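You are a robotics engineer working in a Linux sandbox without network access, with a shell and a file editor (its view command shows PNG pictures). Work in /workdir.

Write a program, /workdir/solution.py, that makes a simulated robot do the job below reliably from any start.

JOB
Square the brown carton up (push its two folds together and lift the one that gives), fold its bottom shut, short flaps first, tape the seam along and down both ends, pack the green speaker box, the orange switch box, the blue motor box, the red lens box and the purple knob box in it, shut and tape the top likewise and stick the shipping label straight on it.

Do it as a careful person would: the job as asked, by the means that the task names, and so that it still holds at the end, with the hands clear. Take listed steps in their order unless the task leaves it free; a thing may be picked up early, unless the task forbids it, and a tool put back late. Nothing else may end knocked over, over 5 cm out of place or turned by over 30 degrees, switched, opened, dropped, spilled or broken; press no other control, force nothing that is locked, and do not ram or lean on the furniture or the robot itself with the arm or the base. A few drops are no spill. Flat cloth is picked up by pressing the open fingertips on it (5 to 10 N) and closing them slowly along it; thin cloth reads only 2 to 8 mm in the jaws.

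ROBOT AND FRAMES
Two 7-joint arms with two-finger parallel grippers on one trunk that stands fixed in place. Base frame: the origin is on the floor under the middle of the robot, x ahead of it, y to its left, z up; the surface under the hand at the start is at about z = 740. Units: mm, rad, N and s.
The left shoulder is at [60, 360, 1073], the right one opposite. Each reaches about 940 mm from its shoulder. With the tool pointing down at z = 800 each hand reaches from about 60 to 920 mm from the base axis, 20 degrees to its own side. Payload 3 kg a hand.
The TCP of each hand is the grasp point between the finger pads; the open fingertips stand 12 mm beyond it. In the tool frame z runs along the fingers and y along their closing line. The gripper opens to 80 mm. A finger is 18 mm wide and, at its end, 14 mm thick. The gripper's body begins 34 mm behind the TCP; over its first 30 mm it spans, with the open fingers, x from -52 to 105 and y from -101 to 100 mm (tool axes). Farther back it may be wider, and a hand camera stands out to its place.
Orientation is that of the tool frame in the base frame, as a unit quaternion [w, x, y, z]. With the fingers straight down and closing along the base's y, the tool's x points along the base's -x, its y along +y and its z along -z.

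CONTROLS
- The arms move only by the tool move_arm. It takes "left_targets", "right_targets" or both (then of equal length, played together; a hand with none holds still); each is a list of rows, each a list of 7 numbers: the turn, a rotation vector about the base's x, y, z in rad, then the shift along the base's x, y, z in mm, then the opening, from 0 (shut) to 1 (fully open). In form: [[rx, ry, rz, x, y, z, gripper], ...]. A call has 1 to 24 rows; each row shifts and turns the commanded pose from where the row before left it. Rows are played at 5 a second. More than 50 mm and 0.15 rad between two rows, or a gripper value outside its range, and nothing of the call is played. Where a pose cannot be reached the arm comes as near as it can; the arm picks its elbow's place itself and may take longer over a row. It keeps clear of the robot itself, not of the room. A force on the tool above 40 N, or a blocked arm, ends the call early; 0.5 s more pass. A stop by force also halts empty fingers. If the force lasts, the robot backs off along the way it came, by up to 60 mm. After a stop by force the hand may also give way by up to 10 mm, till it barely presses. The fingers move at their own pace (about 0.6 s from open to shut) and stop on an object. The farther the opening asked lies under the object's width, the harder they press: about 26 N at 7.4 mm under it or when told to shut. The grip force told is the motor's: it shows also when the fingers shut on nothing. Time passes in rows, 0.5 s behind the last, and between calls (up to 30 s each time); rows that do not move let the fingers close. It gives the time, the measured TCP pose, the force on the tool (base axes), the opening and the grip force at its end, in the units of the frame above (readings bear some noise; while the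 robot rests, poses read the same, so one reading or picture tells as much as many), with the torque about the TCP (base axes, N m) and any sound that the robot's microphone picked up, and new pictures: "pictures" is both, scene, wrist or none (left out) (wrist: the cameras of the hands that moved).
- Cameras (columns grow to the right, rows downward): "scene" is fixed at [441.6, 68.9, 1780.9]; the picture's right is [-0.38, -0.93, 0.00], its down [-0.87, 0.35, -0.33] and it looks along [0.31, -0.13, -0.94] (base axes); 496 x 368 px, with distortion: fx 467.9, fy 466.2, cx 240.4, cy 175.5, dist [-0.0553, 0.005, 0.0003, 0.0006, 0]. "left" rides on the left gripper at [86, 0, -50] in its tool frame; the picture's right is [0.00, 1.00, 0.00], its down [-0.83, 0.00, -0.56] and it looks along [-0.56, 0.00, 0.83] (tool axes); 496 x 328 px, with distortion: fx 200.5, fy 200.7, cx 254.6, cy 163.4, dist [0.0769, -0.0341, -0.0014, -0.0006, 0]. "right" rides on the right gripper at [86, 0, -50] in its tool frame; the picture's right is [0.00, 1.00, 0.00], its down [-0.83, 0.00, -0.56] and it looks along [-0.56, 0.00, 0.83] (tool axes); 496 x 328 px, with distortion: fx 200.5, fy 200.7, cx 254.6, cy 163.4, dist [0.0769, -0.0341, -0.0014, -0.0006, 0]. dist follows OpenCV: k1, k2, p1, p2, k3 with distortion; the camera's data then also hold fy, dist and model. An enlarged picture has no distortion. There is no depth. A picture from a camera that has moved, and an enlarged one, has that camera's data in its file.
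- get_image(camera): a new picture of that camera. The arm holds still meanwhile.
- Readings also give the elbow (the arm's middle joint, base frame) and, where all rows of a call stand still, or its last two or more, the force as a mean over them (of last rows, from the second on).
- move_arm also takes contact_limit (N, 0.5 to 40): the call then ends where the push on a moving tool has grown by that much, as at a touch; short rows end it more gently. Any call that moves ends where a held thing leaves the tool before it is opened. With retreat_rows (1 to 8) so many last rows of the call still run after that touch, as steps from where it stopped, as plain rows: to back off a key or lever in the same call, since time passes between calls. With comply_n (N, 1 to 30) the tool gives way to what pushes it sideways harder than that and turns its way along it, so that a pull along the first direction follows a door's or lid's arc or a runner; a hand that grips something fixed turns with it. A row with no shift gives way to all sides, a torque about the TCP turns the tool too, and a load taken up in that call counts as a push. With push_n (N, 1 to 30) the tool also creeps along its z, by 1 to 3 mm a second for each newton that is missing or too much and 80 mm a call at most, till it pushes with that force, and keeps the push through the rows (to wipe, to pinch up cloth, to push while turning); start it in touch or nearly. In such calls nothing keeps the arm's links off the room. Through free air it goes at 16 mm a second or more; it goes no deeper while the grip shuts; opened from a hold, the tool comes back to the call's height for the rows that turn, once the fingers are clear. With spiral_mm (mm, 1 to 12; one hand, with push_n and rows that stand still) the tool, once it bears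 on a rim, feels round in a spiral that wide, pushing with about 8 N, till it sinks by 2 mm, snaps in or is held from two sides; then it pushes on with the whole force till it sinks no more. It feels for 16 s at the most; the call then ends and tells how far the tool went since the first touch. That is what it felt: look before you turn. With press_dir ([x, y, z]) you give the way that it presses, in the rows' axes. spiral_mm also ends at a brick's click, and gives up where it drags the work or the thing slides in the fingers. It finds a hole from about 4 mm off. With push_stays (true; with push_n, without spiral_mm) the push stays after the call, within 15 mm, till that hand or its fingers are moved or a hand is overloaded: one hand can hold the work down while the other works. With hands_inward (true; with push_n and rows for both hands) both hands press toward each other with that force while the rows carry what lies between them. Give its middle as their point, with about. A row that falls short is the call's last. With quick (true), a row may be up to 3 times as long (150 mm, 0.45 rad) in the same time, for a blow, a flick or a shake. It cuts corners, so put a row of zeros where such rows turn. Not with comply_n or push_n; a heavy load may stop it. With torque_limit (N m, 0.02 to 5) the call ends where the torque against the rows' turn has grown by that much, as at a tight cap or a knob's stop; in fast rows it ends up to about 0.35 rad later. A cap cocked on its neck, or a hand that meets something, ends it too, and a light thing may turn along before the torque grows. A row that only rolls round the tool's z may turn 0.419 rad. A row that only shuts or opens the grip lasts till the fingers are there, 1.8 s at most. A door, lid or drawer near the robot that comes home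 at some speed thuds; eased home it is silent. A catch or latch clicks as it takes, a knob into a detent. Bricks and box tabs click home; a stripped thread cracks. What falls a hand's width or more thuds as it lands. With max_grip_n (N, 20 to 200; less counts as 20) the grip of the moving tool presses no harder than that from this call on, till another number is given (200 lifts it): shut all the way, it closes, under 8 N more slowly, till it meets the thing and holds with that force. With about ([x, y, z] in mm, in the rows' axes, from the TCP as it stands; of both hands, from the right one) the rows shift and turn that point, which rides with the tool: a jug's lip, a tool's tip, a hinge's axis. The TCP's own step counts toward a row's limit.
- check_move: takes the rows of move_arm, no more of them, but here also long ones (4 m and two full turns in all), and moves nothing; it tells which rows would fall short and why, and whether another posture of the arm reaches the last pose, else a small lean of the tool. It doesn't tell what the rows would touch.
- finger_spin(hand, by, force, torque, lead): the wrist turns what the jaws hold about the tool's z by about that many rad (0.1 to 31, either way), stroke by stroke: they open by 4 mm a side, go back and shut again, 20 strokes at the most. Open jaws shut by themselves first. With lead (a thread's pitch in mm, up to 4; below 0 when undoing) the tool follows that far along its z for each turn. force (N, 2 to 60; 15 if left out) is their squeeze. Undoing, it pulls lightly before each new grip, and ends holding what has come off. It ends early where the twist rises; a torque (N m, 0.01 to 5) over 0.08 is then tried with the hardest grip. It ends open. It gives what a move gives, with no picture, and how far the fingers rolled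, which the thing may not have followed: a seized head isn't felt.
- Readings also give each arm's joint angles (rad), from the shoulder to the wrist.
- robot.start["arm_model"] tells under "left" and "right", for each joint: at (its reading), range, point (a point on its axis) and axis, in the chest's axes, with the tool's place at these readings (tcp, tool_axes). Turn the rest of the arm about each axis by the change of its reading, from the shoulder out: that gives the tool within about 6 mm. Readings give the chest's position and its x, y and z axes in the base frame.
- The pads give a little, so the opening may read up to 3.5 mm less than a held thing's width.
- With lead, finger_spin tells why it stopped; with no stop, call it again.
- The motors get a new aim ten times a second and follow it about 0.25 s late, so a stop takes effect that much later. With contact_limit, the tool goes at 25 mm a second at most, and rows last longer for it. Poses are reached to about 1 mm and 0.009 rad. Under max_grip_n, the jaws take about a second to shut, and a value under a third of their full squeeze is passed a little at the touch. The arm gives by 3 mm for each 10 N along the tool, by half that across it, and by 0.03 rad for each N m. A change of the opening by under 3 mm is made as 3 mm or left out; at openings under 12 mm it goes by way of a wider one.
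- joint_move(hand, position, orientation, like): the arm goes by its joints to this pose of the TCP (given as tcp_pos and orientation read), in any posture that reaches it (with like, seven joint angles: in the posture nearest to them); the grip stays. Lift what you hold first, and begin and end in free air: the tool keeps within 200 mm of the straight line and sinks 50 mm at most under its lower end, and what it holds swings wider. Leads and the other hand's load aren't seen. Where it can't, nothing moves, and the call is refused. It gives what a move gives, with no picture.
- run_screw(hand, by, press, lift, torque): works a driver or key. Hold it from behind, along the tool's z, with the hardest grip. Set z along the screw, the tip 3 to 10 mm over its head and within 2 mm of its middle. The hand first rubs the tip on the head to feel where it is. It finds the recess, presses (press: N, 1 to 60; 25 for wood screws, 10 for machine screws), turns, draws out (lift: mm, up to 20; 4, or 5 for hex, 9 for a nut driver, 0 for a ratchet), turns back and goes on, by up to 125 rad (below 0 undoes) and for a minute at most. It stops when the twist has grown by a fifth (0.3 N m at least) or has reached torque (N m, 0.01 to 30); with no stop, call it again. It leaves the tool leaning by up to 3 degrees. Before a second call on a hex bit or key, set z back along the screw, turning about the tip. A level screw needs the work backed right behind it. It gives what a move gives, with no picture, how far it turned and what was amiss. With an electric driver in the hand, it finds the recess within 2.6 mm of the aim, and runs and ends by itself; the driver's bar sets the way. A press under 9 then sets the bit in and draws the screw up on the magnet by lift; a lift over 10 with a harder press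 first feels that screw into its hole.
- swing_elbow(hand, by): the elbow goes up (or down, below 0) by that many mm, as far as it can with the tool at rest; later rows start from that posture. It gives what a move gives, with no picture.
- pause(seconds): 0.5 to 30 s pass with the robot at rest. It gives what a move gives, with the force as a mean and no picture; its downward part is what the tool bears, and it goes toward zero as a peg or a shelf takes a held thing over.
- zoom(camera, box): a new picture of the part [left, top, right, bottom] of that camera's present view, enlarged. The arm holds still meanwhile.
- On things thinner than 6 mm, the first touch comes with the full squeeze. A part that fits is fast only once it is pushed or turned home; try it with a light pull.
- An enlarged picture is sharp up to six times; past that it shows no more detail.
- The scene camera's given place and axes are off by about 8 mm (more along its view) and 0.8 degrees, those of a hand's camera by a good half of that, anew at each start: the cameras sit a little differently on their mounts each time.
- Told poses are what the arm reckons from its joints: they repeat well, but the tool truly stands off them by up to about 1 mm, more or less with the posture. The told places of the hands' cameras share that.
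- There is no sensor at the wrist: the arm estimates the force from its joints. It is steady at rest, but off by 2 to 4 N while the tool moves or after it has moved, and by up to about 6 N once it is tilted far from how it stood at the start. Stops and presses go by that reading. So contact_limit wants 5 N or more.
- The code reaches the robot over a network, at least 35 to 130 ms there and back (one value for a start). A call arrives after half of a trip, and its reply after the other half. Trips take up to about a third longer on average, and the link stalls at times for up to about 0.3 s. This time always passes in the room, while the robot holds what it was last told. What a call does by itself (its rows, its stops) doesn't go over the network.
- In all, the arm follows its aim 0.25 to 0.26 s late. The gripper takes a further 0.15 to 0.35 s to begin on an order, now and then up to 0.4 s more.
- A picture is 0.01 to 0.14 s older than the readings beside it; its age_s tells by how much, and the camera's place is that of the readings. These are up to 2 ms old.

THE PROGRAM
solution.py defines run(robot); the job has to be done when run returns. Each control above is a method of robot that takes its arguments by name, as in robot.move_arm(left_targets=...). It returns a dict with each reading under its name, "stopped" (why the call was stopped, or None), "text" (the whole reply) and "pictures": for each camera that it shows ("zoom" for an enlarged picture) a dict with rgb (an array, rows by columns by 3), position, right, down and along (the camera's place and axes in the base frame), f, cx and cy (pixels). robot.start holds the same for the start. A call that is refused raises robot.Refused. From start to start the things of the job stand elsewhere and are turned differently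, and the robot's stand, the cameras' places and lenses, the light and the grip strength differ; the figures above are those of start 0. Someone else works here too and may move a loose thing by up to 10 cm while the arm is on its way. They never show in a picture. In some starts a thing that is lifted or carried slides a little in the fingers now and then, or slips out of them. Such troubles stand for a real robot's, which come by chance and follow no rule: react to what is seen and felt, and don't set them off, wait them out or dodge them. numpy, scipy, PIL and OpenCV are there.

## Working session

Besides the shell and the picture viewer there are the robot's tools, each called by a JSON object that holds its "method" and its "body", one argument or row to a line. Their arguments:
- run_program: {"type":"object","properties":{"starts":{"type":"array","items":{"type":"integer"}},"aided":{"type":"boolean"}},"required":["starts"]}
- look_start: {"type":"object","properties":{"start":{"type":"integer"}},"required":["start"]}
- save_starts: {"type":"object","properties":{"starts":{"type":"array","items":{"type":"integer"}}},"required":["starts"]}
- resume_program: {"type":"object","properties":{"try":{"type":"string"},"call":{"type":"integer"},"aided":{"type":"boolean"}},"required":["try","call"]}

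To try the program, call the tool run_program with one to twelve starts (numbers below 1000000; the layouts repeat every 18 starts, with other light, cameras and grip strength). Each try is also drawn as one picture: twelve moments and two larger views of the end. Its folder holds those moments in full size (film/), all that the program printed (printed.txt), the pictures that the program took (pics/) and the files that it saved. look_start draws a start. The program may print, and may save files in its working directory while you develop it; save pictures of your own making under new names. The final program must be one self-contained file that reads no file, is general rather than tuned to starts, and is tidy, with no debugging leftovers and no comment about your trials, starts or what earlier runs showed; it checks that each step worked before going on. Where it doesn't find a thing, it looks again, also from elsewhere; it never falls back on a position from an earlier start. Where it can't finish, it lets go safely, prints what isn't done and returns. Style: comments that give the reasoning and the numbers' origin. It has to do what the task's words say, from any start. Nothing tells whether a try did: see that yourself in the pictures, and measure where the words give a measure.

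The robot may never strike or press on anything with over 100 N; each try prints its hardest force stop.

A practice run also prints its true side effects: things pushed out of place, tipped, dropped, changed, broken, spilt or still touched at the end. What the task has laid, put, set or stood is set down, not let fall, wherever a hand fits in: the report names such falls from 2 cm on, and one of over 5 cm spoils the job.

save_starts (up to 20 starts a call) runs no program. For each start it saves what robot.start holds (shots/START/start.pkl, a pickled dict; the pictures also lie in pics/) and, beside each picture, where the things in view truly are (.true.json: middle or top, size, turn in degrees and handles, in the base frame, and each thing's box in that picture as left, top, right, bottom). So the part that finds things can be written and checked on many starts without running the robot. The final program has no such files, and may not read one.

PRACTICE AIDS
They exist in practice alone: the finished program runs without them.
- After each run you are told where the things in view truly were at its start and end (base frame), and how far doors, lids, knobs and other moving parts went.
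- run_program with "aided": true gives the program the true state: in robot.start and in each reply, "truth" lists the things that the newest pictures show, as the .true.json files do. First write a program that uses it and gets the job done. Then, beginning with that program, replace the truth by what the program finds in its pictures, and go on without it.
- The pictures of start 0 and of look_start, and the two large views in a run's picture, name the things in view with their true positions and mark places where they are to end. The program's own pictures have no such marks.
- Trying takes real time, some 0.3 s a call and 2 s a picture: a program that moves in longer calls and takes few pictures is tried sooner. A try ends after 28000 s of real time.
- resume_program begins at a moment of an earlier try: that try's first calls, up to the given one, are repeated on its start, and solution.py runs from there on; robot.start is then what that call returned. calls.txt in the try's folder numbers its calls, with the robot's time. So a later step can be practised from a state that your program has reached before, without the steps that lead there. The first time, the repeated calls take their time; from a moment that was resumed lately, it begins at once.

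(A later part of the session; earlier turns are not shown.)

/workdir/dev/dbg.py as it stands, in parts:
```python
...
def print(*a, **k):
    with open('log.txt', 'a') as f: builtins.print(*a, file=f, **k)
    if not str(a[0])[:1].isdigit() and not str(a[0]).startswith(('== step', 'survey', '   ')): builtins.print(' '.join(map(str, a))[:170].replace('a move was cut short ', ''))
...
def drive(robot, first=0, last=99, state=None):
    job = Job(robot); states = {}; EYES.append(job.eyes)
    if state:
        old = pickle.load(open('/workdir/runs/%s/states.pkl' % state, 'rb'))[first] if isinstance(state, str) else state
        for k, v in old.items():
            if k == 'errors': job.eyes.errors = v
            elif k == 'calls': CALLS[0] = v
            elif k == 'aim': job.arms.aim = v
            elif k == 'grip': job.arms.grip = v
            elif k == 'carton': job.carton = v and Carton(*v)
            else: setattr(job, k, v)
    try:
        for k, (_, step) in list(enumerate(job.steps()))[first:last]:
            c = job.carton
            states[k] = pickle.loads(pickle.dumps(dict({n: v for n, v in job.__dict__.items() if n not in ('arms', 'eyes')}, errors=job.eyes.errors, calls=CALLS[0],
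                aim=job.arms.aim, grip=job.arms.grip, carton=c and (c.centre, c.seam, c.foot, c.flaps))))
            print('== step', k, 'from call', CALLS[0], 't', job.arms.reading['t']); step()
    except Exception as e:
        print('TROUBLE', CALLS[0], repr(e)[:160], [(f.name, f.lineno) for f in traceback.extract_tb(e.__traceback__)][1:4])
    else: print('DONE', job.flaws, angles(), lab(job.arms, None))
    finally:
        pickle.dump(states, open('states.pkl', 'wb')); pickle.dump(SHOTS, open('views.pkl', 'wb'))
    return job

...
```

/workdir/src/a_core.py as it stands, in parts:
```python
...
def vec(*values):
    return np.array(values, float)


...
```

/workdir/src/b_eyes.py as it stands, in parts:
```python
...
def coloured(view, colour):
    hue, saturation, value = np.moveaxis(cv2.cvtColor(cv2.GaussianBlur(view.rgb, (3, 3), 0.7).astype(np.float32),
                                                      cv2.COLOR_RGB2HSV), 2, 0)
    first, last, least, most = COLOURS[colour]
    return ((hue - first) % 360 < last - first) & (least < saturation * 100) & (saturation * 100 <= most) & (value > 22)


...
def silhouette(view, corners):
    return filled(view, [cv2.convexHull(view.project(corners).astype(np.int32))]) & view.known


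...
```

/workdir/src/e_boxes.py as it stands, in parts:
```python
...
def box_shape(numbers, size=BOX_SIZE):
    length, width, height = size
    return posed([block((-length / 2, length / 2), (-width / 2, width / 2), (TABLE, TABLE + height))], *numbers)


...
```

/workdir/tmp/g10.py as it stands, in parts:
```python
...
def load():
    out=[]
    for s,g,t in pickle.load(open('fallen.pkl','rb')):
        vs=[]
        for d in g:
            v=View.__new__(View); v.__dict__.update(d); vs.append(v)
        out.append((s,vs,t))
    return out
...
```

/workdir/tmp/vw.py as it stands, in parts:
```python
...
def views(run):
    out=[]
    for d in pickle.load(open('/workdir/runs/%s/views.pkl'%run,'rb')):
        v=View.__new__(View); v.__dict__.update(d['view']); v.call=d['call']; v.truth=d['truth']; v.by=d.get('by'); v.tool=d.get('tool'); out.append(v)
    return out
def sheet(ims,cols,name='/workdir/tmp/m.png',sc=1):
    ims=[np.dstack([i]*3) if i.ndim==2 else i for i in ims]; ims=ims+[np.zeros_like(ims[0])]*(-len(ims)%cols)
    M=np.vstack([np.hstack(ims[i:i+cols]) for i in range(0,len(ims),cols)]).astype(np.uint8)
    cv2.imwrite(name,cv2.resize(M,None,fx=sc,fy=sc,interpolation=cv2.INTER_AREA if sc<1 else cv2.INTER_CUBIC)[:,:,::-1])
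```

```bash
cd /workdir; cat src/e_boxes.py src/f_label.py
```

```text
# ---------------------------------------------------------------- the boxes

BOXES = {"green": "speaker", "orange": "switch", "blue": "motor", "red": "lens", "purple": "knob"}
BOX_SIZE = 75.0, 50.0, 34.0
BOX_TOP, BOX_PITCH = TABLE + BOX_SIZE[2], 23
# For each box in turn: the grasp point along the seam and its height as it is let go, and the hand's roll.
PLACES = ((50, 787, 27), (-56, 791, -27), (0, 776, 0), (52, 819, 18), (-52, 820, -18))


def box_shape(numbers, size=BOX_SIZE):
    length, width, height = size
    return posed([block((-length / 2, length / 2), (-width / 2, width / 2), (TABLE, TABLE + height))], *numbers)


def find_box(view, colour, size=BOX_SIZE):
    """x, y and turn of the box of that colour on the table, and the share of its outline that fits."""
    best = None, 0.0
    for blob in blobs(cv2.dilate(coloured(view, colour).astype(np.uint8), np.ones((5, 5))), 150):
        middle = middle_of(view, blob, TABLE + size[2] * 0.55)
        if 450 < middle[0] < 1050 and -350 < middle[1] < 650:
            # The hull closes over the white print.
            hull = cv2.convexHull(cv2.findNonZero(filled(view, [blob]) & coloured(view, colour)))
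            found = best_fit([view], [filled(view, [hull])], lambda numbers: box_shape(numbers, size),
                             [(*middle[:2], yaw) for yaw in (0, 60, 120)], 0.9)
            best = best_of([best, found])
    return best


def find_box_any_way_up(view, colour):
    """The same, with the box's length, width and height after its turn. Lying flat wins a near tie."""
    fits = [(size, *find_box(view, colour, size)) for size in (BOX_SIZE, (75.0, 34.0, 50.0), (50.0, 34.0, 75.0))]
    return best_of([(np.r_[found, size], share - 0.1 * (size != BOX_SIZE)) for size, found, share in fits if share])


def still_there(view, colour, box):
    """Whether the box's colour lies inside the outline that it should have, give or take 6 mm."""
    corners = box_shape(box)[0]
    exact, wider = (silhouette(view, corners + np.sign(corners - corners.mean(axis=0)) * grow) > 0 for grow in (0, 6))
    mask = coloured(view, colour) & view.known
    mask &= filled(view, [blob for blob in blobs(mask) if np.any(filled(view, [blob]) & exact)]) > 0
    return np.sum(mask & exact) > 0.1 * np.sum(exact) and np.sum(mask & ~wider) < 0.03 * np.sum(exact)


def is_packed(view, colour, carton):
    """Whether the colour shows inside the carton's walls."""
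    inside = vec(*[carton.at(*corner) for corner in block((-HALF_LONG, HALF_LONG), (-HALF_WIDE, HALF_WIDE), (0, SHORT_HINGE))])
    return bool(blobs(silhouette(view, inside) & coloured(view, colour), 120))


def camera_side(place, line):
    """Of the two ways along a line, the one to which the left wrist can turn its camera at that place."""
    middle = bearing_of(level(place) - SHOULDER["left"]) + 55
    return heading(middle + wrap(line - middle, 180))


def box_grasp(box, up=0):
    return level(box, BOX_TOP - 4 + up), upright(camera_side(box, box[2]), BOX_PITCH)


def likely_grasps(box):
    """A box that is slid or set down turns by a few degrees, which may swap the camera's side."""
    return [box_grasp(box + (0, 0, twist)) for twist in (-4, 4)]


def box_reach(box):
    return max(np.linalg.norm(wrist_from_shoulder("left", *grasp)) for grasp in likely_grasps(box))


def under_flaps(box, carton, spare):
    """Whether the hand that takes the box would meet one of the carton's spread flaps."""
    body = np.vstack([block((-20, 20), np.linspace(-101, 101, 9), (-36, -110)), block((-52, 111), (0,), (-50,))])
    body = np.vstack([point + body @ axes.T for point, axes in likely_grasps(box)]) - carton.centre
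    along, far = abs(body @ carton.along) - HALF_LONG, abs(body @ carton.far) - HALF_WIDE
    return np.any((np.minimum(along, far) < spare) & (np.maximum(along, far) < FLAP + spare))


def in_the_way(box, carton):
    """Whether the box lies where the carton is worked on, or could not be taken once that stands open."""
    return box[1] < 225 or box_reach(box) > 770 or under_flaps(box, carton, 12)


def overlap(one, size, other, other_size):
    """Whether two oblongs (x, y, turn) of these sizes share any ground."""
    return cv2.rotatedRectangleIntersection((one[:2].tolist(), size, one[2]), (other[:2].tolist(), other_size, other[2]))[0] > 0


def crowds(box, other):
    """Whether two boxes lie within 10 mm of each other, or one lies where the open jaws go for the other."""
    body, jaws = (85, 60), (44, 112)
    return any(overlap(box, one, other, two) for one, two in ((body, body), (jaws, body), (body, jaws)))


def way_to_room(box, others, carton):
    """The shortest slide, often none, after which the box is within reach and the jaws fit round it."""
    def cost(way):
        moved, length = box + way, np.linalg.norm(way)
        bad = [box_reach(moved) > (755 if length else 775), carton is not None and under_flaps(moved, carton, 12 if length else 0),
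               any(overlap(moved, (30, 110 if length else 100), other, BOX_SIZE[:2]) for other in others)]
        # The table is known to reach as far as the box lay, and to x = 610 and y = 378; the board begins at x = 850.
        off_table = moved[0] < min(box[0], 610) or moved[1] > max(box[1], 378) or moved[0] > max(box[0], 815)
        bumps = sum(any(overlap(box + way * part, BOX_SIZE[:2], other, BOX_SIZE[:2]) for part in (0.33, 0.67, 1)) for other in others)
        return length + 80 * bumps + 400 * sum(bad) + 2000 * off_table

    return min([vec(0, 0, 0)] + [heading(angle) * length for angle in range(0, 360, 15) for length in range(20, 201, 15)], key=cost)


def parking_moves(boxes, carton):
    """The shortest list of (colour, new place) found by trial that leaves no box in the way.
    Each trial packs the boxes toward another corner of the table's near left part."""
    farthest = max(378, *(box[1] for box in boxes.values()))
    places = [place for place in block(range(625, 816, 10), np.arange(farthest, 220, -10), (SEAM - 90,))
              if not in_the_way(place, carton)]
    chance, plans = np.random.default_rng(0), []
    for trial in range(120):
        corner = heading(chance.uniform(0, 180))
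        places.sort(key=lambda place: -place @ corner)
        lying, moves = dict(boxes), []
        left_over = {colour for colour in boxes if in_the_way(boxes[colour], carton)}
        for colour in [*chance.permutation(list(boxes)), *chance.permutation(list(boxes))]:
            if colour in left_over or left_over and chance.random() < trial / 200:
                place = next((place for place in places
                              if not any(crowds(place, lying[other]) for other in lying if other != colour)), None)
                if place is not None:
                    lying[colour] = place
                    moves.append((str(colour), place))
                    left_over.discard(colour)
        if not left_over:
            plans.append(moves)
    if not plans:
        raise Trouble("there is no room to put the boxes aside")
    return min(plans, key=len)


def over_box(arms, box):
    axes = upright(heading(bearing_of(level(box) - SHOULDER["left"]) + 25), BOX_PITCH)
    arms.posture("left", within_span("left", level(box, BOX_TOP + 180), axes), axes, (0.1, 0.4, 0.1, 1.6, -0.2, 1.4, -2.2))


def drag(arms, axes, first, press, *way):
    """Feel for a box's top with the edge of the fingertips, press mm deeper, and go on by the way's offsets."""
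    def pose(up):
        return placed(first + EZ * up, axes, vec(-9, 0, 12), 0.15)

    arms.one("left", (within_span("left", *pose(120)[:2]), axes, 0.15), pose(20), pose(6))
    arms.one("left", pose(-5), step=2.5, contact_limit=8, may_stop=True); say(arms, 'touch', arms.position('left') - pose(0)[0])
    arms.shift("left", EZ * -press, step=2.5); say(arms, 'dragging')
    arms.one("left", *[(arms.aim["left"][0] + offset, axes) for offset in way], step=15)
    arms.rise("left", 950)


def slide_box(arms, box, way):
    """Press on the box's top with some 15 N and slide it. The hand leans out as far as the reach asks."""
    arm = level(level(box) - SHOULDER["left"])
    drag(arms, upright(unit(arm), np.interp(np.linalg.norm(arm), (650, 800), (10, 35))), level(box, BOX_TOP), 5, way)


def lay_box_flat(arms, box, height):
    """Press on the top of a box that stands on a narrow side, 7 mm from its edge, and draw it over that edge."""
    out = camera_side(box, box[2] + 90)
    edge, arm = level(box, TABLE) - out * BOX_SIZE[2] / 2, out * 7 + EZ * height
    drag(arms, upright(out, BOX_PITCH), edge + arm, 2.5, *[turn(np.cross(out, EZ), angle) @ arm - arm for angle in range(5, 56, 5)])


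def grasp_box(arms, eyes, colour, box):
    arms.one("left", box_grasp(box, 130) + (0.85,), box_grasp(box, 45))
    if not still_there(eyes.view("left"), colour, box):
        raise Trouble("the %s box has moved" % colour)
    arms.one("left", box_grasp(box, 22))
    arms.one("left", box_grasp(box), step=10, contact_limit=10)
    arms.set_grip("left", 0)
    if abs(arms.width("left") - BOX_SIZE[1]) > 6:
        raise Trouble("the fingers missed the %s box" % colour)


def set_box_down(arms, place):
    arms.one("left", (level(arms.aim["left"][0], max(arms.aim["left"][0][2], BOX_TOP + 55)), None))
    arms.one("left", box_grasp(place, arms.aim["left"][0][2] - BOX_TOP), box_grasp(place, 45))
    arms.one("left", box_grasp(place, 1), step=5, contact_limit=10, may_stop=True)
    arms.set_grip("left", 0.85)
    arms.one("left", box_grasp(place, 170))


def in_carton(carton, place, height=None):
    along, lowest, roll = place
    point = level(carton.at(along, 13 if roll else 17, 0), height or lowest)
    return point, turn(carton.far, roll) @ upright(carton.far, BOX_PITCH)


def put_in(arms, carton, place):
    """Lower the box into the carton until it is at its place or rests on something, and let go."""
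    arms.one("left", in_carton(carton, place, 950), in_carton(carton, place, 885))
    arms.one("left", in_carton(carton, place), step=8, contact_limit=12, may_stop=True); say(arms, 'down', arms.position('left'), arms.width('left'))
    if arms.holds("left", 40) and arms.position("left")[2] > place[1] + 22:
        raise Trouble("something in the carton is in the box's way")
    arms.set_grip("left", 0.74)
    arms.rise("left", 960)


def widen_gap(arms, carton):
    axes = upright(carton.far, BOX_PITCH)
    point = level(carton.at(0, 17, 0), 782)
    arms.one("left", (point + EZ * 140, axes, 0), (point, axes))
    for grip in (0.3, 0.6, 0.9):
        arms.set_grip("left", grip)
    say(arms, 'widened', arms.width('left'))
    arms.set_grip("left", 0.6)
    arms.shift("left", EZ * 170)


# ---------------------------------------------------------------- the label

LABEL_LENGTH, LABEL_WIDTH, LABEL_THICKNESS, LABEL_LEVEL = 114.0, 76.0, 0.2, TABLE + 75


def label_shape(numbers, z=LABEL_LEVEL):
    return posed([block((-LABEL_LENGTH / 2, LABEL_LENGTH / 2), (-LABEL_WIDTH / 2, LABEL_WIDTH / 2), (z,))], *numbers)


def find_label(view, z=LABEL_LEVEL):
    """The pale oblong of the label's size at that height: x, y and the bearing of its length."""
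    paleness, best = cv2.GaussianBlur(view.rgb.min(axis=2), (3, 3), 0.7), (None, 0.0)
    for threshold in range(70, 230, 15):
        for blob in blobs((paleness > threshold) & view.known, 250):
            hull = cv2.convexHull(blob)
            (x, y), sides, yaw = cv2.minAreaRect(view.on_level(hull[:, 0], z)[:, :2].astype(np.float32))
            if abs(max(sides) - LABEL_LENGTH) < 10 and abs(min(sides) - LABEL_WIDTH) < 8 and x < 1100 and -700 < y < 150:
                guess = vec(x, y, wrap(yaw + 90 * (sides[1] > sides[0]), 180))
                found, share = fit([view], [filled(view, [hull])], lambda numbers: label_shape(numbers, z), guess, (1,))
                # Of the thresholds that fit, the one that gives the truest size.
                share -= (abs(max(sides) - LABEL_LENGTH) + abs(min(sides) - LABEL_WIDTH)) / 100
                best = best_of([best, (found, share)])
    return best


LABEL_PANEL, LABEL_PINCH = LABEL_LENGTH / 3, 17.0
LABEL_FAR = -36.5


def label_axes(ahead, pitch):
    return tool(ahead * cosd(pitch) - EZ * sind(pitch), np.cross(ahead, EZ))


def take_label(arms, label):
    ahead = heading(label[2])
    axes = label_axes(ahead, 36)
    bend = level(label, LABEL_LEVEL) - ahead * (LABEL_LENGTH / 2 - LABEL_PANEL)

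    def pose(back, up, grip):
        return placed(bend - ahead * back + EZ * up, axes, EZ * (12 + LABEL_PANEL - LABEL_PINCH), grip)

    arms.home("right")
    arms.posture("right", *pose(70, 120, 0.75)[:2], (-0.65, 1.05, 0.85, 1.6, -2.25, 0.55, 0.1))
    arms.one("right", pose(35, 0, 0.75))
    arms.one("right", pose(0, 0, 0.75), step=8)
    arms.set_grip("right", 0); say(arms, 'label pinched', arms.width('right'), lab(arms, 'right'))
    arms.one("right", pose(3, 10, 0), pose(10, 40, 0), pose(30, 90, 0), step=8)
    arms.one("right", pose(60, 180, 0)); say(arms, 'label lifted', arms.width('right'), lab(arms, 'right'))


def press_label(arms, carton, alongs):
    """Press the left fingertips on the label's middle line, at one place after another."""
    def pose(along, up):
        return placed(carton.at(along, LABEL_FAR, SHUT_END + 2 + up), upright(carton.along, -45), vec(7, 0, 10), 0)

    if arms.aim["left"][0][2] > pose(0, 40)[0][2]:
        arms.one("left", pose(70, 120), pose(alongs[0], 15))
    for along in alongs:
        arms.one("left", (level(arms.aim["left"][0], pose(0, 10)[0][2]), None), pose(along, 10), pose(along, -3), step=5); say(arms, 'label pressed', lab(arms))


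def stick_label(arms, carton):
    def holder(up, back=0, grip=0):
        pitch = np.interp(up, (16, 72), (50, 36))
        reach = np.sqrt(np.interp(up, (16, 72), (91, 96)) ** 2 - min(up, 72) ** 2)
        point = carton.at(LABEL_LENGTH / 2 - reach - back, LABEL_FAR, SHUT_END + 2 + up)
        return placed(point, label_axes(carton.along, pitch), vec(0, 0, 12), grip)

    halfway = vec(700, -280, 1020), label_axes(heading(20), 75)
    arms.one("right", halfway, step=30, swing=0.1)
    arms.posture("right", *halfway, (-0.65, 0.4, 0.85, 1.95, -0.35, 0.75, -1.6))
    arms.one("right", holder(170), holder(85), step=30, swing=0.1); say(arms, 'label over', lab(arms, 'left'))
    arms.one("right", *map(holder, range(72, 15, -8)), step=5); say(arms, 'label down', lab(arms, 'left'))
    press_label(arms, carton, (38, 13))
    arms.set_grip("right", 0.1); say(arms, 'label let go', lab(arms))
    point = arms.aim["right"][0]
    arms.one("right", (point - carton.along * 12 + EZ * 4, None), (point - carton.along * 35 + EZ * 4, None), step=4); say(arms, 'label left', lab(arms))
    arms.shift("right", EZ * 80 - carton.along * 60)
    press_label(arms, carton, (-10, -38))
```

```bash
cd /workdir; cat src/g_job.py
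```

```text
# ---------------------------------------------------------------- the job

class Job:
    """The steps of the job, and what is known of the things."""

    def __init__(self, robot):
        self.arms = Arms(robot)
        self.eyes = Eyes(self.arms)
        self.boxes, self.views, self.flaws = {}, [], []
        self.spot = self.label = self.gun = self.flat = self.lying = self.carton = None

    def until(self, done, act, tries=4):
        """Act and check, again and again. The check also finds out how things stand for the next go."""
        for _ in range(tries):
            try:
                act()
            except Trouble as trouble:
                print("Starting this step again:", trouble)
                self.arms.draw_back()
            if done():
                return True
        return False

    def must(self, done, act, complaint, tries=4):
        if not self.until(done, act, tries):
            raise Trouble(complaint)

    # ---- finding things

    def survey(self):
        views = self.eyes.survey()
        left, right = views[0::2], views[1::2]

        def find(hand, finder, views, name, z):
            found, share = best_of(map(finder, views))
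            # What the survey missed is sought from the middle of that hand's half of the table.
            return found if share > 0.6 else self.eyes.search(hand, finder, vec(750, 300 * SIDE[hand], z), name)[0]

        for colour in BOXES:
            self.boxes[colour] = find("left", lambda view: find_box(view, colour), left[:2] + left[3:4], colour + " box", BOX_TOP)
        self.gun = find("right", find_gun, right[:2], "tape gun", GUN_LEVEL)
        self.label = find("right", find_label, right, "label", LABEL_LEVEL)
        self.flat = find_card([right[1], right[3], left[3]], flat_shape, vec(690, -40, -90))[0]
        # The gun's roll swings out 180 mm beyond the carton's middle and must clear the label's near end.
        self.spot = vec(np.clip(self.label[0] - 235, 630, 660), -5, 0); check('survey', self)

    def see(self, *cases):
        """Look at the carton. Gives which of the cases (shape, guess) fits it best, and with what numbers."""
        shape, guess = cases[0]
        middle = np.vstack(shape(guess)).mean(axis=0)
        for bearing, tilt, enough in ((65, 38, 0.7), (40, 30, 0.65), (80, 45, 0.55)):
            self.views = self.eyes.overview(middle, bearing, tilt)
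            fits = [find_card(self.views, shape, guess) for shape, guess in cases]
            # The first case is the expected one, and wins a near tie.
            case = int(np.argmax([share - 0.02 * (number > 0) for number, (_, share) in enumerate(fits)]))
            say(self.arms, 'see', case, fits[case][0], *['%.2f' % share for _, share in fits], angles())
            if fits[case][1] > enough:
                return case, fits[case][0]
        raise Trouble("the carton is not as it should be")

    def standing(self, flaps):
        """The case that the carton stands where it was, with its flaps at these angles."""
        return standing_shape(self.carton.foot), np.r_[self.carton.centre[:2], self.carton.seam, flaps]

    def stands(self, found):
        seam = self.carton.seam + wrap(found[2] - self.carton.seam, 180)
        self.carton = Carton(found, seam, self.carton.foot, tuple(np.clip(found[3:], -110, 95)))
        return np.array(self.carton.flaps)

    def see_flaps(self, *guesses):
        """Find the standing carton. Gives the angles of its flaps: left, right, far and near."""
        return self.stands(self.see(*map(self.standing, guesses))[1])

    def has_moved(self, hand, flaps):
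        """A glance with the idle hand while the other one works: is the carton still there?"""
        found, share = find_card([self.eyes.view(hand)], *self.standing(flaps)); say(self.arms, 'glance', found, '%.2f' % share, angles())
        return share > 0.55 and np.linalg.norm(level(found) - self.carton.centre) > 15

    def off_the_spot(self, seam=SEAM):
        return np.linalg.norm(self.carton.centre - self.spot) > 18 or abs(self.carton.seam - seam) > 6

    # ---- the boxes

    def look_for_box(self, colour):
        """Find a box anew, and note which others have moved. One that has fallen on a narrow side is laid flat."""
        for _ in range(3):
            near = level(self.boxes[colour], BOX_TOP)
            found, view = self.eyes.search("left", lambda view: find_box_any_way_up(view, colour), near, colour + " box")
            self.boxes[colour], height = found[:3], found[5]
            if height == BOX_SIZE[2]:
                break
            over_box(self.arms, found); say(self.arms, 'standing', colour, found, box_truth(colour))
            lay_box_flat(self.arms, found, height)
        for other in self.boxes:
            found, share = find_box(view, other)
            if share > 0.8 and np.linalg.norm(level(found - self.boxes[other])) > 12:
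                self.boxes[other] = found; say(self.arms, 'moved', other, found, box_truth(other))
        return self.boxes[colour]

    def take_box(self, colour):
        for slides_left in (3, 2, 1, 0):
            box = self.look_for_box(colour)
            way = way_to_room(box, [self.boxes[other] for other in self.boxes if other != colour], self.carton)
            say(self.arms, colour, box, box_truth(colour), way)
            over_box(self.arms, box)
            if not way.any() or not slides_left:
                return grasp_box(self.arms, self.eyes, colour, box)
            slide_box(self.arms, box, way)
            self.boxes[colour] = box + way

    def clear_the_spot(self):
        arms, carton, plan = self.arms, Carton(self.spot, SEAM, SHUT_END), []

        def blocked(colour, place):
            return any(overlap(place, (80, 55), self.boxes[other], (80, 55)) for other in self.boxes if other != colour)

        def park():
            if not plan or blocked(*plan[0]):
                plan[:] = parking_moves(self.boxes, carton)
            colour, place = plan[0]
            self.take_box(colour)
            set_box_down(arms, self.boxes[colour] if blocked(colour, place) else place)
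            if not blocked(colour, place):
                self.boxes[colour] = plan.pop(0)[1]

        def clear():
            return not any(in_the_way(box, carton) for box in self.boxes.values())

        arms.home(*HANDS)
        if not clear():
            self.must(clear, park, "the boxes could not be put aside", 14)

    def pack_box(self, colour, place):
        arms = self.arms

        def watch():
            arms.one("right", looking(self.carton.at(0, 0, 0), 85, 52, 500))

        def put():
            watch()
            self.take_box(colour)
            try:
                arms.one("left", (level(arms.aim["left"][0], 950), None), in_carton(self.carton, place, 950))
                if self.has_moved("right", self.carton.flaps):
                    raise Trouble("the carton has moved")
                put_in(arms, self.carton, place)
            except Trouble:
                if arms.holds("left", 40):
                    arms.rise("left", 950)
                    set_box_down(arms, self.boxes[colour])
                raise

        def packed():
            if arms.aim["left"][0][1] > 150:
                self.see_flaps(self.carton.flaps)
                arms.home(*HANDS)
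                over_box(arms, self.carton.centre)
            arms.one("left", in_carton(self.carton, (0, 990, 0)))
            found = is_packed(self.eyes.view("left"), colour, self.carton); say(arms, 'packed', colour, found, box_truth(colour))
            return found

        self.must(packed, put, "the %s box could not be packed" % colour)
        del self.boxes[colour]

    def pack(self):
        self.arms.home("right")
        for number, colour in enumerate(BOXES):
            self.pack_box(colour, PLACES[number])
            if number < 2:
                self.until(lambda: True, lambda: widen_gap(self.arms, self.carton))
        self.see_flaps(self.carton.flaps)

    # ---- the carton

    def square(self):
        def act():
            for slides_left in (3, 2, 1, 0):
                self.arms.home(*HANDS)
                if np.all(abs(self.flat - FLAT_PLACE) < (12, 12, 4)) or not slides_left:
                    return square_up(self.arms, self.flat)
                slide_flat(self.arms, self.flat)
                self.flat = self.see((flat_shape, FLAT_PLACE))[1]

        def squared():
            case, found = self.see((lying_shape(OPEN_END), vec(665, -88, 0, 0)), (flat_shape, self.flat))
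            if case:
                self.flat = found
            else:
                self.lying = found
            return not case and abs(found[3]) < 12

        self.flat = self.see((flat_shape, self.flat))[1]
        self.must(squared, act, "the carton could not be squared up")

    def stand(self, foot):
        """Stand the lying carton on its far end, which reaches foot mm from the walls' middle."""
        def act():
            self.arms.home("right")
            if self.lying is None:
                carry_by_flap(self.arms, self.carton, self.spot)
            else:
                stand_up(self.arms, self.lying, foot, self.spot)

        def stood():
            self.carton = Carton(self.spot, SEAM, foot)
            case, found = self.see(self.standing(STANDING), (lying_shape(foot), lain))
            self.lying = found if case else None
            if not case:
                self.stands(found)
            return not case and not self.off_the_spot()

        lain = self.lying
        self.must(stood, act, "the carton could not be stood up")

    def shut(self, empty):
        def shorts_in():
            rest, longs = 88 if empty else 65, self.carton.flaps[2:]
            cases = [(left, right, *longs) for left in (rest, self.carton.flaps[0]) for right in (rest, self.carton.flaps[1])]
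            return min(self.see_flaps(*cases)[:2]) > 20

        def longs_in():
            cases = [(80, 80, far, near) for far in (48, self.carton.flaps[2]) for near in (48, self.carton.flaps[3])]
            return min(self.see_flaps(*cases)[2:]) > 25

        self.must(shorts_in, lambda: fold_short_flaps(self.arms, self.carton, 148 if empty else 112), "the short flaps do not stay in")
        if not empty:
            # Packing may have shifted the carton, and the far flap's tip is only just within reach.
            self.turn_to(SEAM)
        self.must(longs_in, lambda: fold_long_flaps(self.arms, self.carton, empty), "the long flaps do not stay in")

    def turn_to(self, seam):
        """Turn the shut carton, stroke by stroke, and bring it to the spot."""
        def stroke():
            # Both arms reach round the carton while the line between the hands bears 50 to 147 degrees.
            missing = seam - self.carton.seam
            firsts = [first for first in self.carton.seam % 90 + vec(0, 90) if 45 < first < 147]
            first = min(firsts, key=lambda first: abs(first + missing - 105))
            self.carton = turn_carton(self.arms, self.carton, first, np.clip(first + missing, 50, 140), self.spot)

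        def there():
            self.see_flaps(self.carton.flaps, (80, 80, 48, 48))
            return not self.off_the_spot(seam)

        if self.off_the_spot(seam):
            self.must(there, stroke, "the carton could not be turned", 7)
        self.carton = Carton(self.carton.centre, self.carton.seam % 180, self.carton.foot, self.carton.flaps)

    def look_for_gun(self):
        """Where the gun lies and which way up: its handle's middle, and its yaw, dip and roll."""
        near, views = vec(self.carton.centre[0] + 70, (self.gun[1] - 340) / 2, GUN_LEVEL), []
        self.arms.home("right")
        for bearing, tilt, distance, enough in ((-10, 30, 520, 1), (35, 35, 400, 1), (-50, 35, 400, 0.5), (-5, 25, 380, 0.4), (-30, 50, 450, 0.3)):
            self.arms.one("right", looking(near, bearing, tilt, distance), may_stop=True)
            views.append(self.eyes.view("right"))
            if len(views) > 2:
                found, share = find_fallen_gun(views[-3:]); say(self.arms, 'fallen', len(views), found, '%.2f' % share, true_fallen())
                if share > enough:
                    return found
        raise Trouble("the tape gun is not to be seen")

    def put_gun_back(self):
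        """Bring a gun that has fallen, or was set down on the way, back to its place."""
        arms, way, free = self.arms, low_way(self.gun, self.carton)[::-1], self.carton.centre - EY * 375

        def act():
            yaw, upness = fallen[3] % 360, gun_frame(*fallen[3:])[2, 2]
            if fallen[2] > TABLE + 130 and 90 < yaw < 150 and gun_frame(*fallen[3:])[2, 1] < -0.5:
                retake_gun(arms, fallen, self.carton)
                lay_gun_down(arms, within_reach(self.gun), self.carton); say(arms, 'retaken')
            elif abs(upness) < 0.55:
                topple_gun(arms, fallen, free); say(arms, 'toppled')
            elif upness > 0:
                slide_gun(arms, fallen, way, self.label); say(arms, 'slid')
            elif np.linalg.norm(level(fallen) - way[0][0]) > 80 or not 98 < yaw < 130 or upness > -0.95:
                slide_gun(arms, fallen, [(way[0][0], 112)], self.label); say(arms, 'slid free')
            else:
                turn_gun(arms, fallen, free + (140, 45, 0)); say(arms, 'turned')
            arms.rise("right", 960)

        def back():
            fallen[:] = self.look_for_gun()
            return any(np.linalg.norm(level(fallen) - level(place)) < 20 and np.trace(gun_frame(*fallen[3:]).T @ gun_frame(place[2])) > 1 + 2 * cosd(12)
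                       for place in (self.gun, within_reach(self.gun)))

        fallen = np.zeros(6)
        if not back():
            self.must(back, act, "the tape gun could not be put back", 8)

    def fetch_gun(self):
        """Take the gun. Where someone has moved it, that is its place from now on."""
        try:
            gun = take_gun(self.arms, self.eyes, self.gun)
        except Trouble:
            self.arms.draw_back()
            self.gun = self.look_for_gun()[[0, 1, 3]]
            self.gun[2] = wrap(self.gun[2])
            raise
        if np.linalg.norm(level(gun - self.gun)) > 35:
            self.gun = gun
        return gun

    def tape_half(self):
        """Tape the right end and the right half of the seam."""
        arms = self.arms

        def act():
            self.turn_to(SEAM)
            hold_seam(arms, self.carton)
            if self.has_moved("right", SHUT):
                raise Trouble("the carton has moved")
            gun = self.fetch_gun()
            try:
                try:
                    lay_strip(arms, self.eyes, gun, self.carton)
                finally:
                    if arms.holds("right", 15):
                        lay_gun_down(arms, within_reach(self.gun), self.carton)
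            except Trouble:
                arms.draw_back()
                self.put_gun_back()
                raise
            release_seam(arms, self.carton)

        def taped():
            arms.home("right")
            arms.one("right", looking(self.carton.at(-70, 0, SHUT_END), 100, 50, 300))
            view = self.eyes.view("right")
            self.see_flaps(SHUT, (80, 80, 48, 48))
            return bare_spots([view] + self.views, self.carton) == 0

        if not self.until(taped, act):
            if min(self.carton.flaps[2:]) < 75:
                raise Trouble("the tape does not hold")
            self.flaws.append("the tape has gaps")

    def tape(self):
        """No arm reaches round both ends with the gun, so two strips overlap in the middle of the seam."""
        self.tape_half()
        self.turn_to(SEAM - 180)
        self.tape_half()

    def turn_over(self):
        def act():
            self.turn_to(90)
            tip_over(self.arms, self.carton)

        def lies():
            guess = np.r_[(self.spot + EX * 30)[:2], 0, 0]
            case, found = self.see((lying_shape(SHUT_END), guess), self.standing(SHUT))
            if case:
                self.stands(found)
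            self.lying = found
            return not case

        self.must(lies, act, "the carton could not be tipped over")
        self.stand(SHUT_END)

    def spread(self):
        self.must(lambda: max(self.see_flaps((-63, -63, -53, -53), self.carton.flaps)) < -40,
                  lambda: spread_flaps(self.arms, self.carton), "the top flaps do not stay out")

    def put_label(self):
        arms, top = self.arms, self.carton.at(0, 0, SHUT_END + 1)[2]

        def take():
            arms.home("right")
            self.label = self.eyes.search("right", find_label, level(self.label, LABEL_LEVEL), "label")[0]; say(arms, 'label', self.label, lab(arms, None))
            take_label(arms, self.label)

        def stick():
            if not arms.holds("right", LABEL_THICKNESS / 2):
                return press_label(arms, self.carton, (38, 13, -10, -38))
            arms.one("left", looking(self.carton.at(0, 0, 0), -85, 52, 500))
            if self.has_moved("left", SHUT):
                self.see_flaps(SHUT)
            stick_label(arms, self.carton)

        def stuck():
            self.see_flaps(SHUT)
            found, share = best_of(find_label(view, top) for view in self.views); say(arms, 'end', found, share, lab(arms, None))
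            return share > 0.6 and abs(wrap(found[2] - self.carton.seam, 180)) < 8

        self.must(lambda: arms.holds("right", LABEL_THICKNESS / 2), take, "the label could not be taken")
        self.must(stuck, stick, "the label is not seen to lie flat and straight", 2)

    def steps(self):
        return [("find the things", self.survey),
                ("make room for the carton", self.clear_the_spot),
                ("square the carton up", self.square),
                ("stand it bottom up", lambda: self.stand(OPEN_END)),
                ("fold its bottom shut", lambda: self.shut(True)),
                ("tape its bottom", self.tape),
                ("turn it over", self.turn_over),
                ("spread its top flaps", self.spread),
                ("pack the five boxes", self.pack),
                ("fold its top shut", lambda: self.shut(False)),
                ("tape its top", self.tape),
                ("stick the label on", self.put_label)]
```

```bash
cd /workdir; sed -i "s/if n not in ('arms', 'eyes')}/if n not in ('arms', 'eyes', 'views')}/" dev/dbg.py; cat tmp/vw.py tmp/ed.py dev/mk.sh; cat runs/066_start32/log.txt | cut -c1-200; ls runs/066_start32; grep -h -E "touch|dragging" runs/066_*/log.txt | cut -c1-160
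```

```text
import pickle,sys,time,numpy as np,cv2
for f in ('a_core','b_eyes','c_carton','d_tape','e_boxes','f_label'): exec(open('/workdir/src/%s.py'%f).read())
say=note_contrast=lambda *a:None
np.set_printoptions(precision=1,suppress=True,linewidth=200)
def views(run):
    out=[]
    for d in pickle.load(open('/workdir/runs/%s/views.pkl'%run,'rb')):
        v=View.__new__(View); v.__dict__.update(d['view']); v.call=d['call']; v.truth=d['truth']; v.by=d.get('by'); v.tool=d.get('tool'); out.append(v)
    return out
def sheet(ims,cols,name='/workdir/tmp/m.png',sc=1):
    ims=[np.dstack([i]*3) if i.ndim==2 else i for i in ims]; ims=ims+[np.zeros_like(ims[0])]*(-len(ims)%cols)
    M=np.vstack([np.hstack(ims[i:i+cols]) for i in range(0,len(ims),cols)]).astype(np.uint8)
    cv2.imwrite(name,cv2.resize(M,None,fx=sc,fy=sc,interpolation=cv2.INTER_AREA if sc<1 else cv2.INTER_CUBIC)[:,:,::-1])
def sub(f,a,b,n=1):
    f='/workdir/'+f; s=open(f).read(); assert s.count(a)==n,(f,a[:80],s.count(a)); open(f,'w').write(s.replace(a,b))
def between(f,a,b,new):
    "replace from the start of a up to (not including) b"
    f='/workdir/'+f; s=open(f).read(); assert s.count(a)==1,(f,a,s.count(a)); i=s.index(a); j=s.index(b,i+len(a)) if b else len(s); open(f,'w').write(s[:i]+new+s[j:])
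#!/bin/bash
# mk.sh files... -> solution.py
cd /workdir; cat "$@" > solution.py; python3 -m py_compile solution.py
== step 0 from call 0 t 0.0
19 search L [-1.  -2.1 -0.3] R [-1.8 -0.8 -1.8]  blue box (array([706.6, 161.1,   1.8]), 0.6129032258064516)
21 search L [-0.5 -0.6 -0.4] R [-1.5 -0.9 -1.3]  blue box (array([706.6, 161.1,   1.8]), 0.6129032258064516)
23 search L [-0.9 -2.3 -2.1] R [-1.6 -1.1 -1.2]  blue box (array([706.6, 161.1,   1.8]), 0.6129032258064516)
25 search L [-0.5 -2.  -1.4] R [-2.2 -0.9 -1.5]  blue box (array([706.6, 161.1,   1.8]), 0.6129032258064516)
27 search L [-1.1 -2.9 -2.1] R [-1.9 -0.7 -1.6]  purple box (None, 0.0)
29 search L [-0.7 -2.3 -1. ] R [-2.3 -1.  -1.5]  purple box (None, 0.0)
31 search L [-0.2 -0.3  0. ] R [-1.8 -1.1 -2.3]  purple box (None, 0.0)
33 search L [-0.7 -0.5 -1.8] R [-2.2 -0.6 -2.9]  purple box (None, 0.0)
TROUBLE 33 Trouble('the purple box is not to be seen') [('survey', 1427), ('find', 1424), ('search', 473)]
calls.txt
film
film.png
log.txt
pics
printed.txt
solution.py
states.pkl
views.pkl
69 touch L [ 1.1 -1.1  4. ] R [0.7 0.  0.7]  [-0.2 -0.1  0.5]
70 dragging L [-1.8  0.3 12.7] R [ 0.6 -0.1  0.7] 
41 touch L [-3.1 -0.2  1.4] R [2.4 0.1 0.5]  [-0.3 -0.   1. ]
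42 dragging L [-5.5  0.4  8.4] R [2.3 0.1 0.5] 
51 touch L [-2.5  0.1  2.1] R [ 1.5 -0.3  0.2]  [-0.3  0.3  1. ]
52 dragging L [-4.6  0.7  8.8] R [ 1.5 -0.3  0.1] 
61 touch L [-0.9  0.7  2.6] R [-0.8 -1.   0.3]  [-0.1 -0.2  1.2]
62 dragging L [-3.2  1.1 10.1] R [-0.8 -1.1  0.3] 
41 touch L [ 0.1 -0.7  1.9] R [ 0.4 -0.2  0.3]  [-0.2 -0.6  0.1]
42 dragging L [-2.1  0.   9.4] R [ 0.5 -0.3  0.3] 
```

```bash
cd /workdir; cat > tmp/q1.py <<'E'
exec(open('/workdir/tmp/vw.py').read())
V=views('066_start32'); print(len(V))
ims=[V[i].rgb for i in (0,2,6,10,14,15)]
sheet(ims,3)
for n,t in V[-1].truth.items():
    if n.endswith('box'): print(n,t['centre'],t['yaw'])
for i in (0,2,6,10,14,15):
  v=V[i]
  hsv=cv2.cvtColor(cv2.GaussianBlur(v.rgb,(3,3),0.7).astype(np.float32),cv2.COLOR_RGB2HSV)
  for n,t in V[-1].truth.items():
    if n.endswith('box'):
        s=silhouette(v,box_shape(vec(*t['centre'][:2],t['yaw']))[0])>0
        if s.sum()>100:
            p=hsv[s]; print(i,n[:6],s.sum(),'h',np.percentile(p[:,0],(10,50,90)),'s',np.percentile(p[:,1]*100,(10,50,90)),'v',np.percentile(p[:,2],(10,50,90)), 'cov %.2f'%coloured(v,n.split()[0])[s].mean())
E
python3 tmp/q1.py
```

```text
18
green speaker box [806.0, 150.0, 757.0] -12.0
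orange switch box [634.0, 316.0, 757.0] -6.0
blue motor box [706.0, 162.0, 757.0] 3.0
red lens box [720.0, 312.0, 757.0] -85.0
purple knob box [809.0, 262.0, 757.0] 82.0
0 green  1510 h [ 23.8  84.4 109.8] s [37.2 46.9 56.6] v [ 35.   86.  155.1] cov 0.39
0 orange 1830 h [16.7 17.9 20.2] s [48.3 81.3 93.8] v [107. 180. 201.] cov 0.83
0 blue m 2027 h [ 13.1 228.  327.7] s [13.8 29.8 43.1] v [ 64.   97.  170.4] cov 0.19
0 red le 1444 h [ 5.   8.4 17.7] s [47.7 74.2 87.3] v [ 65. 142. 170.] cov 0.71
0 purple 1296 h [  6.1 328.5 351.6] s [36.5 46.3 62.1] v [ 37.  77. 132.] cov 0.00
2 green  796 h [ 26.   80.5 107.9] s [36.1 45.1 55.6] v [ 34.  89. 156.] cov 0.31
2 orange 1215 h [16.2 17.4 20. ] s [49.1 77.  90.3] v [119. 183. 200.] cov 0.83
2 blue m 1085 h [ 14.3 232.5 328.2] s [12.8 27.9 41.5] v [ 54. 100. 171.] cov 0.16
2 red le 1014 h [ 5.   9.1 16.9] s [48.1 71.8 90.4] v [ 60. 146. 175.] cov 0.68
2 purple 862 h [ 10.  329.4 354.5] s [35.5 43.7 62.5] v [ 43.   97.  157.9] cov 0.00
6 green  1306 h [ 26.4  77.5 101.4] s [37.3 46.  56.6] v [ 30.  78. 147.] cov 0.26
6 blue m 1799 h [ 12.  229.3 333.8] s [13.9 26.2 47.7] v [ 61.   87.  156.2] cov 0.17
6 red le 2632 h [ 4.8  8.6 20. ] s [45.6 71.9 86.4] v [ 93. 176. 212.] cov 0.67
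6 purple 2021 h [  7.8 327.9 351.8] s [35.9 45.9 60.4] v [ 41.  87. 145.] cov 0.00
10 green  1427 h [ 29.5  92.  110. ] s [37.3 50.  61.1] v [ 28.   75.  141.4] cov 0.44
10 orange 2620 h [16.3 17.7 20.6] s [45.9 80.6 94.4] v [127. 174. 191.] cov 0.83
10 blue m 2197 h [ 17.  227.6 325.7] s [14.6 35.5 48.9] v [ 45.  88. 153.] cov 0.38
10 red le 1956 h [ 4.4  8.1 18.2] s [47.7 76.2 92.3] v [ 55. 134. 166.] cov 0.74
10 purple 1405 h [ 11.4 326.  350. ] s [36.5 48.7 64.4] v [ 37.  89. 149.] cov 0.00
14 green  1404 h [ 29.7  92.2 110.2] s [37.1 48.3 57.7] v [ 33.  85. 154.] cov 0.45
14 orange 2653 h [16.3 17.7 20.9] s [46.2 79.7 93.9] v [139.  193.  212.8] cov 0.83
14 blue m 2156 h [ 17.3 227.1 322. ] s [14.2 35.4 48. ] v [ 52.  98. 171.] cov 0.38
14 red le 1953 h [ 4.7  7.8 18.2] s [47.1 75.2 90.3] v [ 62.  150.  185.8] cov 0.74
14 purple 1441 h [  8.6 325.4 351.1] s [35.9 47.6 62.1] v [ 43. 100. 165.] cov 0.00
15 green  1168 h [ 32.5  90.  109.4] s [38.  50.  61.1] v [ 29.  72. 138.] cov 0.44
15 orange 2633 h [16.4 17.6 20.7] s [47.  81.6 91.8] v [120. 217. 237.] cov 0.84
15 blue m 1532 h [ 19.3 227.5 320. ] s [13.3 35.9 52.8] v [ 45.  86. 148.] cov 0.42
15 red le 1902 h [ 4.7  7.7 18.2] s [46.7 75.9 87.7] v [ 82. 177. 220.] cov 0.76
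15 purple 1421 h [ 10.5 325.1 351.3] s [36.  48.4 63. ] v [ 46. 100. 171.] cov 0.00
```

View /workdir/tmp/m.png

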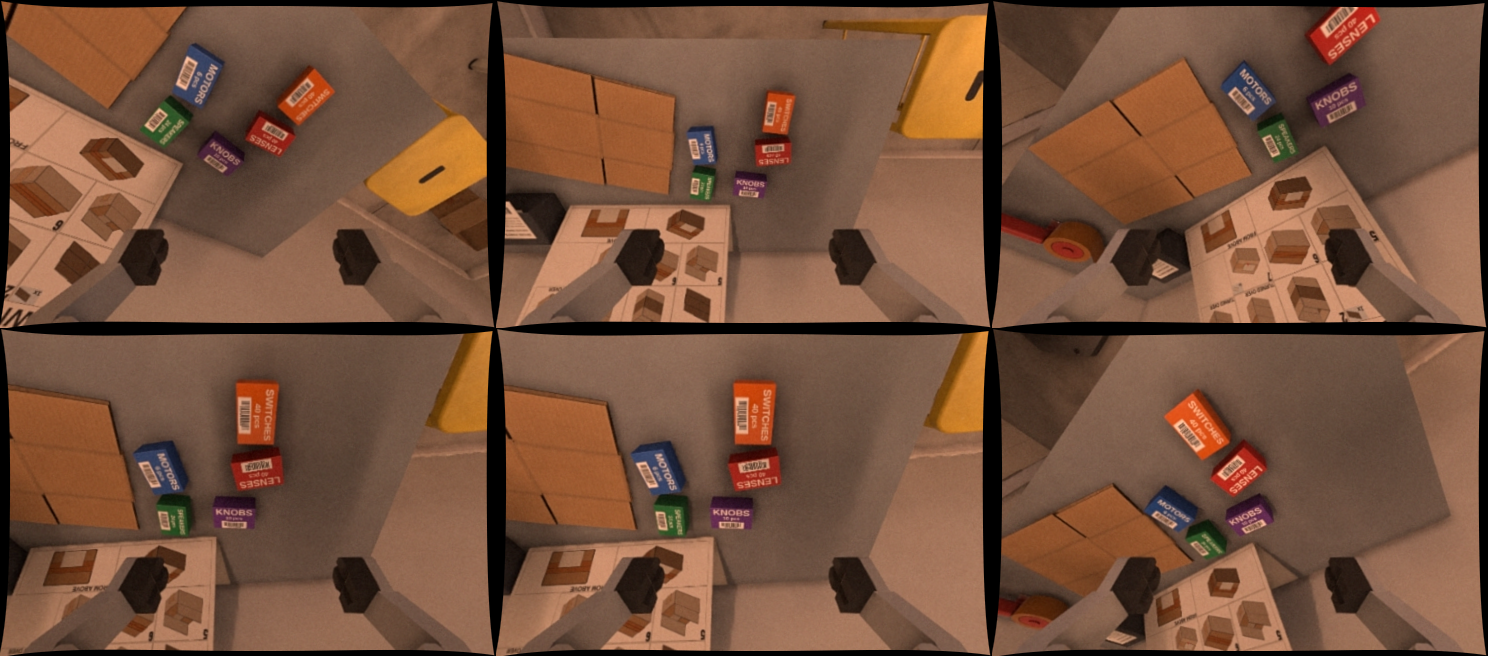

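{"method": "save_starts", "body": {
  "starts": [1000,1001,1002,1003,1004,1005,1006,1007,1008,1009,1010,1011,1012,1013,1014,1015,1016,1017,1018,1019]
}}

```text
shots/1000: start.pkl, pics/000_scene.true.json, pics/000_right.true.json, pics/000_left.true.json
shots/1001: start.pkl, pics/000_scene.true.json, pics/000_right.true.json, pics/000_left.true.json
shots/1002: start.pkl, pics/000_scene.true.json, pics/000_right.true.json, pics/000_left.true.json
shots/1003: start.pkl, pics/000_scene.true.json, pics/000_right.true.json, pics/000_left.true.json
shots/1004: start.pkl, pics/000_scene.true.json, pics/000_right.true.json, pics/000_left.true.json
shots/1005: start.pkl, pics/000_scene.true.json, pics/000_right.true.json, pics/000_left.true.json
shots/1006: start.pkl, pics/000_scene.true.json, pics/000_right.true.json, pics/000_left.true.json
shots/1007: start.pkl, pics/000_scene.true.json, pics/000_right.true.json, pics/000_left.true.json
shots/1008: start.pkl, pics/000_scene.true.json, pics/000_right.true.json, pics/000_left.true.json
shots/1009: start.pkl, pics/000_scene.true.json, pics/000_right.true.json, pics/000_left.true.json
shots/1010: start.pkl, pics/000_scene.true.json, pics/000_right.true.json, pics/000_left.true.json
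shots/1011: start.pkl, pics/000_scene.true.json, pics/000_right.true.json, pics/000_left.true.json
shots/1012: start.pkl, pics/000_scene.true.json, pics/000_right.true.json, pics/000_left.true.json
shots/1013: start.pkl, pics/000_scene.true.json, pics/000_right.true.json, pics/000_left.true.json
shots/1014: start.pkl, pics/000_scene.true.json, pics/000_right.true.json, pics/000_left.true.json
shots/1015: start.pkl, pics/000_scene.true.json, pics/000_right.true.json, pics/000_left.true.json
shots/1016: start.pkl, pics/000_scene.true.json, pics/000_right.true.json, pics/000_left.true.json
shots/1017: start.pkl, pics/000_scene.true.json, pics/000_right.true.json, pics/000_left.true.json
shots/1018: start.pkl, pics/000_scene.true.json, pics/000_right.true.json, pics/000_left.true.json
shots/1019: start.pkl, pics/000_scene.true.json, pics/000_right.true.json, pics/000_left.true.json
```

{"method": "save_starts", "body": {
  "starts": [1020,1021,1022,1023,1024,1025,1026,1027,1028,1029,1030,1031,1032,1033,1034,1035,1036,1037,1038,1039]
}}

```text
shots/1020: start.pkl, pics/000_scene.true.json, pics/000_right.true.json, pics/000_left.true.json
shots/1021: start.pkl, pics/000_scene.true.json, pics/000_right.true.json, pics/000_left.true.json
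shots/1022: start.pkl, pics/000_scene.true.json, pics/000_right.true.json, pics/000_left.true.json
shots/1023: start.pkl, pics/000_scene.true.json, pics/000_right.true.json, pics/000_left.true.json
shots/1024: start.pkl, pics/000_scene.true.json, pics/000_right.true.json, pics/000_left.true.json
shots/1025: start.pkl, pics/000_scene.true.json, pics/000_right.true.json, pics/000_left.true.json
shots/1026: start.pkl, pics/000_scene.true.json, pics/000_right.true.json, pics/000_left.true.json
shots/1027: start.pkl, pics/000_scene.true.json, pics/000_right.true.json, pics/000_left.true.json
shots/1028: start.pkl, pics/000_scene.true.json, pics/000_right.true.json, pics/000_left.true.json
shots/1029: start.pkl, pics/000_scene.true.json, pics/000_right.true.json, pics/000_left.true.json
shots/1030: start.pkl, pics/000_scene.true.json, pics/000_right.true.json, pics/000_left.true.json
shots/1031: start.pkl, pics/000_scene.true.json, pics/000_right.true.json, pics/000_left.true.json
shots/1032: start.pkl, pics/000_scene.true.json, pics/000_right.true.json, pics/000_left.true.json
shots/1033: start.pkl, pics/000_scene.true.json, pics/000_right.true.json, pics/000_left.true.json
shots/1034: start.pkl, pics/000_scene.true.json, pics/000_right.true.json, pics/000_left.true.json
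shots/1035: start.pkl, pics/000_scene.true.json, pics/000_right.true.json, pics/000_left.true.json
shots/1036: start.pkl, pics/000_scene.true.json, pics/000_right.true.json, pics/000_left.true.json
shots/1037: start.pkl, pics/000_scene.true.json, pics/000_right.true.json, pics/000_left.true.json
shots/1038: start.pkl, pics/000_scene.true.json, pics/000_right.true.json, pics/000_left.true.json
shots/1039: start.pkl, pics/000_scene.true.json, pics/000_right.true.json, pics/000_left.true.json
```

{"method": "save_starts", "body": {
  "starts": [1040,1041,1042,1043,1044,1045,1046,1047,1048,1049,1050,1051,1052,1053,1054,1055,1056,1057,1058,32]
}}

```text
shots/1040: start.pkl, pics/000_scene.true.json, pics/000_right.true.json, pics/000_left.true.json
shots/1041: start.pkl, pics/000_scene.true.json, pics/000_right.true.json, pics/000_left.true.json
shots/1042: start.pkl, pics/000_scene.true.json, pics/000_right.true.json, pics/000_left.true.json
shots/1043: start.pkl, pics/000_scene.true.json, pics/000_right.true.json, pics/000_left.true.json
shots/1044: start.pkl, pics/000_scene.true.json, pics/000_right.true.json, pics/000_left.true.json
shots/1045: start.pkl, pics/000_scene.true.json, pics/000_right.true.json, pics/000_left.true.json
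shots/1046: start.pkl, pics/000_scene.true.json, pics/000_right.true.json, pics/000_left.true.json
shots/1047: start.pkl, pics/000_scene.true.json, pics/000_right.true.json, pics/000_left.true.json
shots/1048: start.pkl, pics/000_scene.true.json, pics/000_right.true.json, pics/000_left.true.json
shots/1049: start.pkl, pics/000_scene.true.json, pics/000_right.true.json, pics/000_left.true.json
shots/1050: start.pkl, pics/000_scene.true.json, pics/000_right.true.json, pics/000_left.true.json
shots/1051: start.pkl, pics/000_scene.true.json, pics/000_right.true.json, pics/000_left.true.json
shots/1052: start.pkl, pics/000_scene.true.json, pics/000_right.true.json, pics/000_left.true.json
shots/1053: start.pkl, pics/000_scene.true.json, pics/000_right.true.json, pics/000_left.true.json
shots/1054: start.pkl, pics/000_scene.true.json, pics/000_right.true.json, pics/000_left.true.json
shots/1055: start.pkl, pics/000_scene.true.json, pics/000_right.true.json, pics/000_left.true.json
shots/1056: start.pkl, pics/000_scene.true.json, pics/000_right.true.json, pics/000_left.true.json
shots/1057: start.pkl, pics/000_scene.true.json, pics/000_right.true.json, pics/000_left.true.json
shots/1058: start.pkl, pics/000_scene.true.json, pics/000_right.true.json, pics/000_left.true.json
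shots/32: start.pkl, pics/000_scene.true.json, pics/000_right.true.json, pics/000_left.true.json
```

```bash
cd /workdir; cat > tmp/q2.py <<'E'
exec(open('/workdir/tmp/vw.py').read())
import json,glob
S=[32]+list(range(1000,1059))
ims=[]
for s in S:
    st=pickle.load(open('shots/%d/start.pkl'%s,'rb'))
    ims.append(np.asarray(st['pictures']['left']['rgb']))
sheet(ims,10,sc=0.36)
print(st['pictures']['left'].keys())
E
python3 tmp/q2.py
```

```text
dict_keys(['position', 'right', 'down', 'along', 'f', 'cx', 'cy', 'fy', 'dist', 'model', 'age_s', 'rgb'])
```

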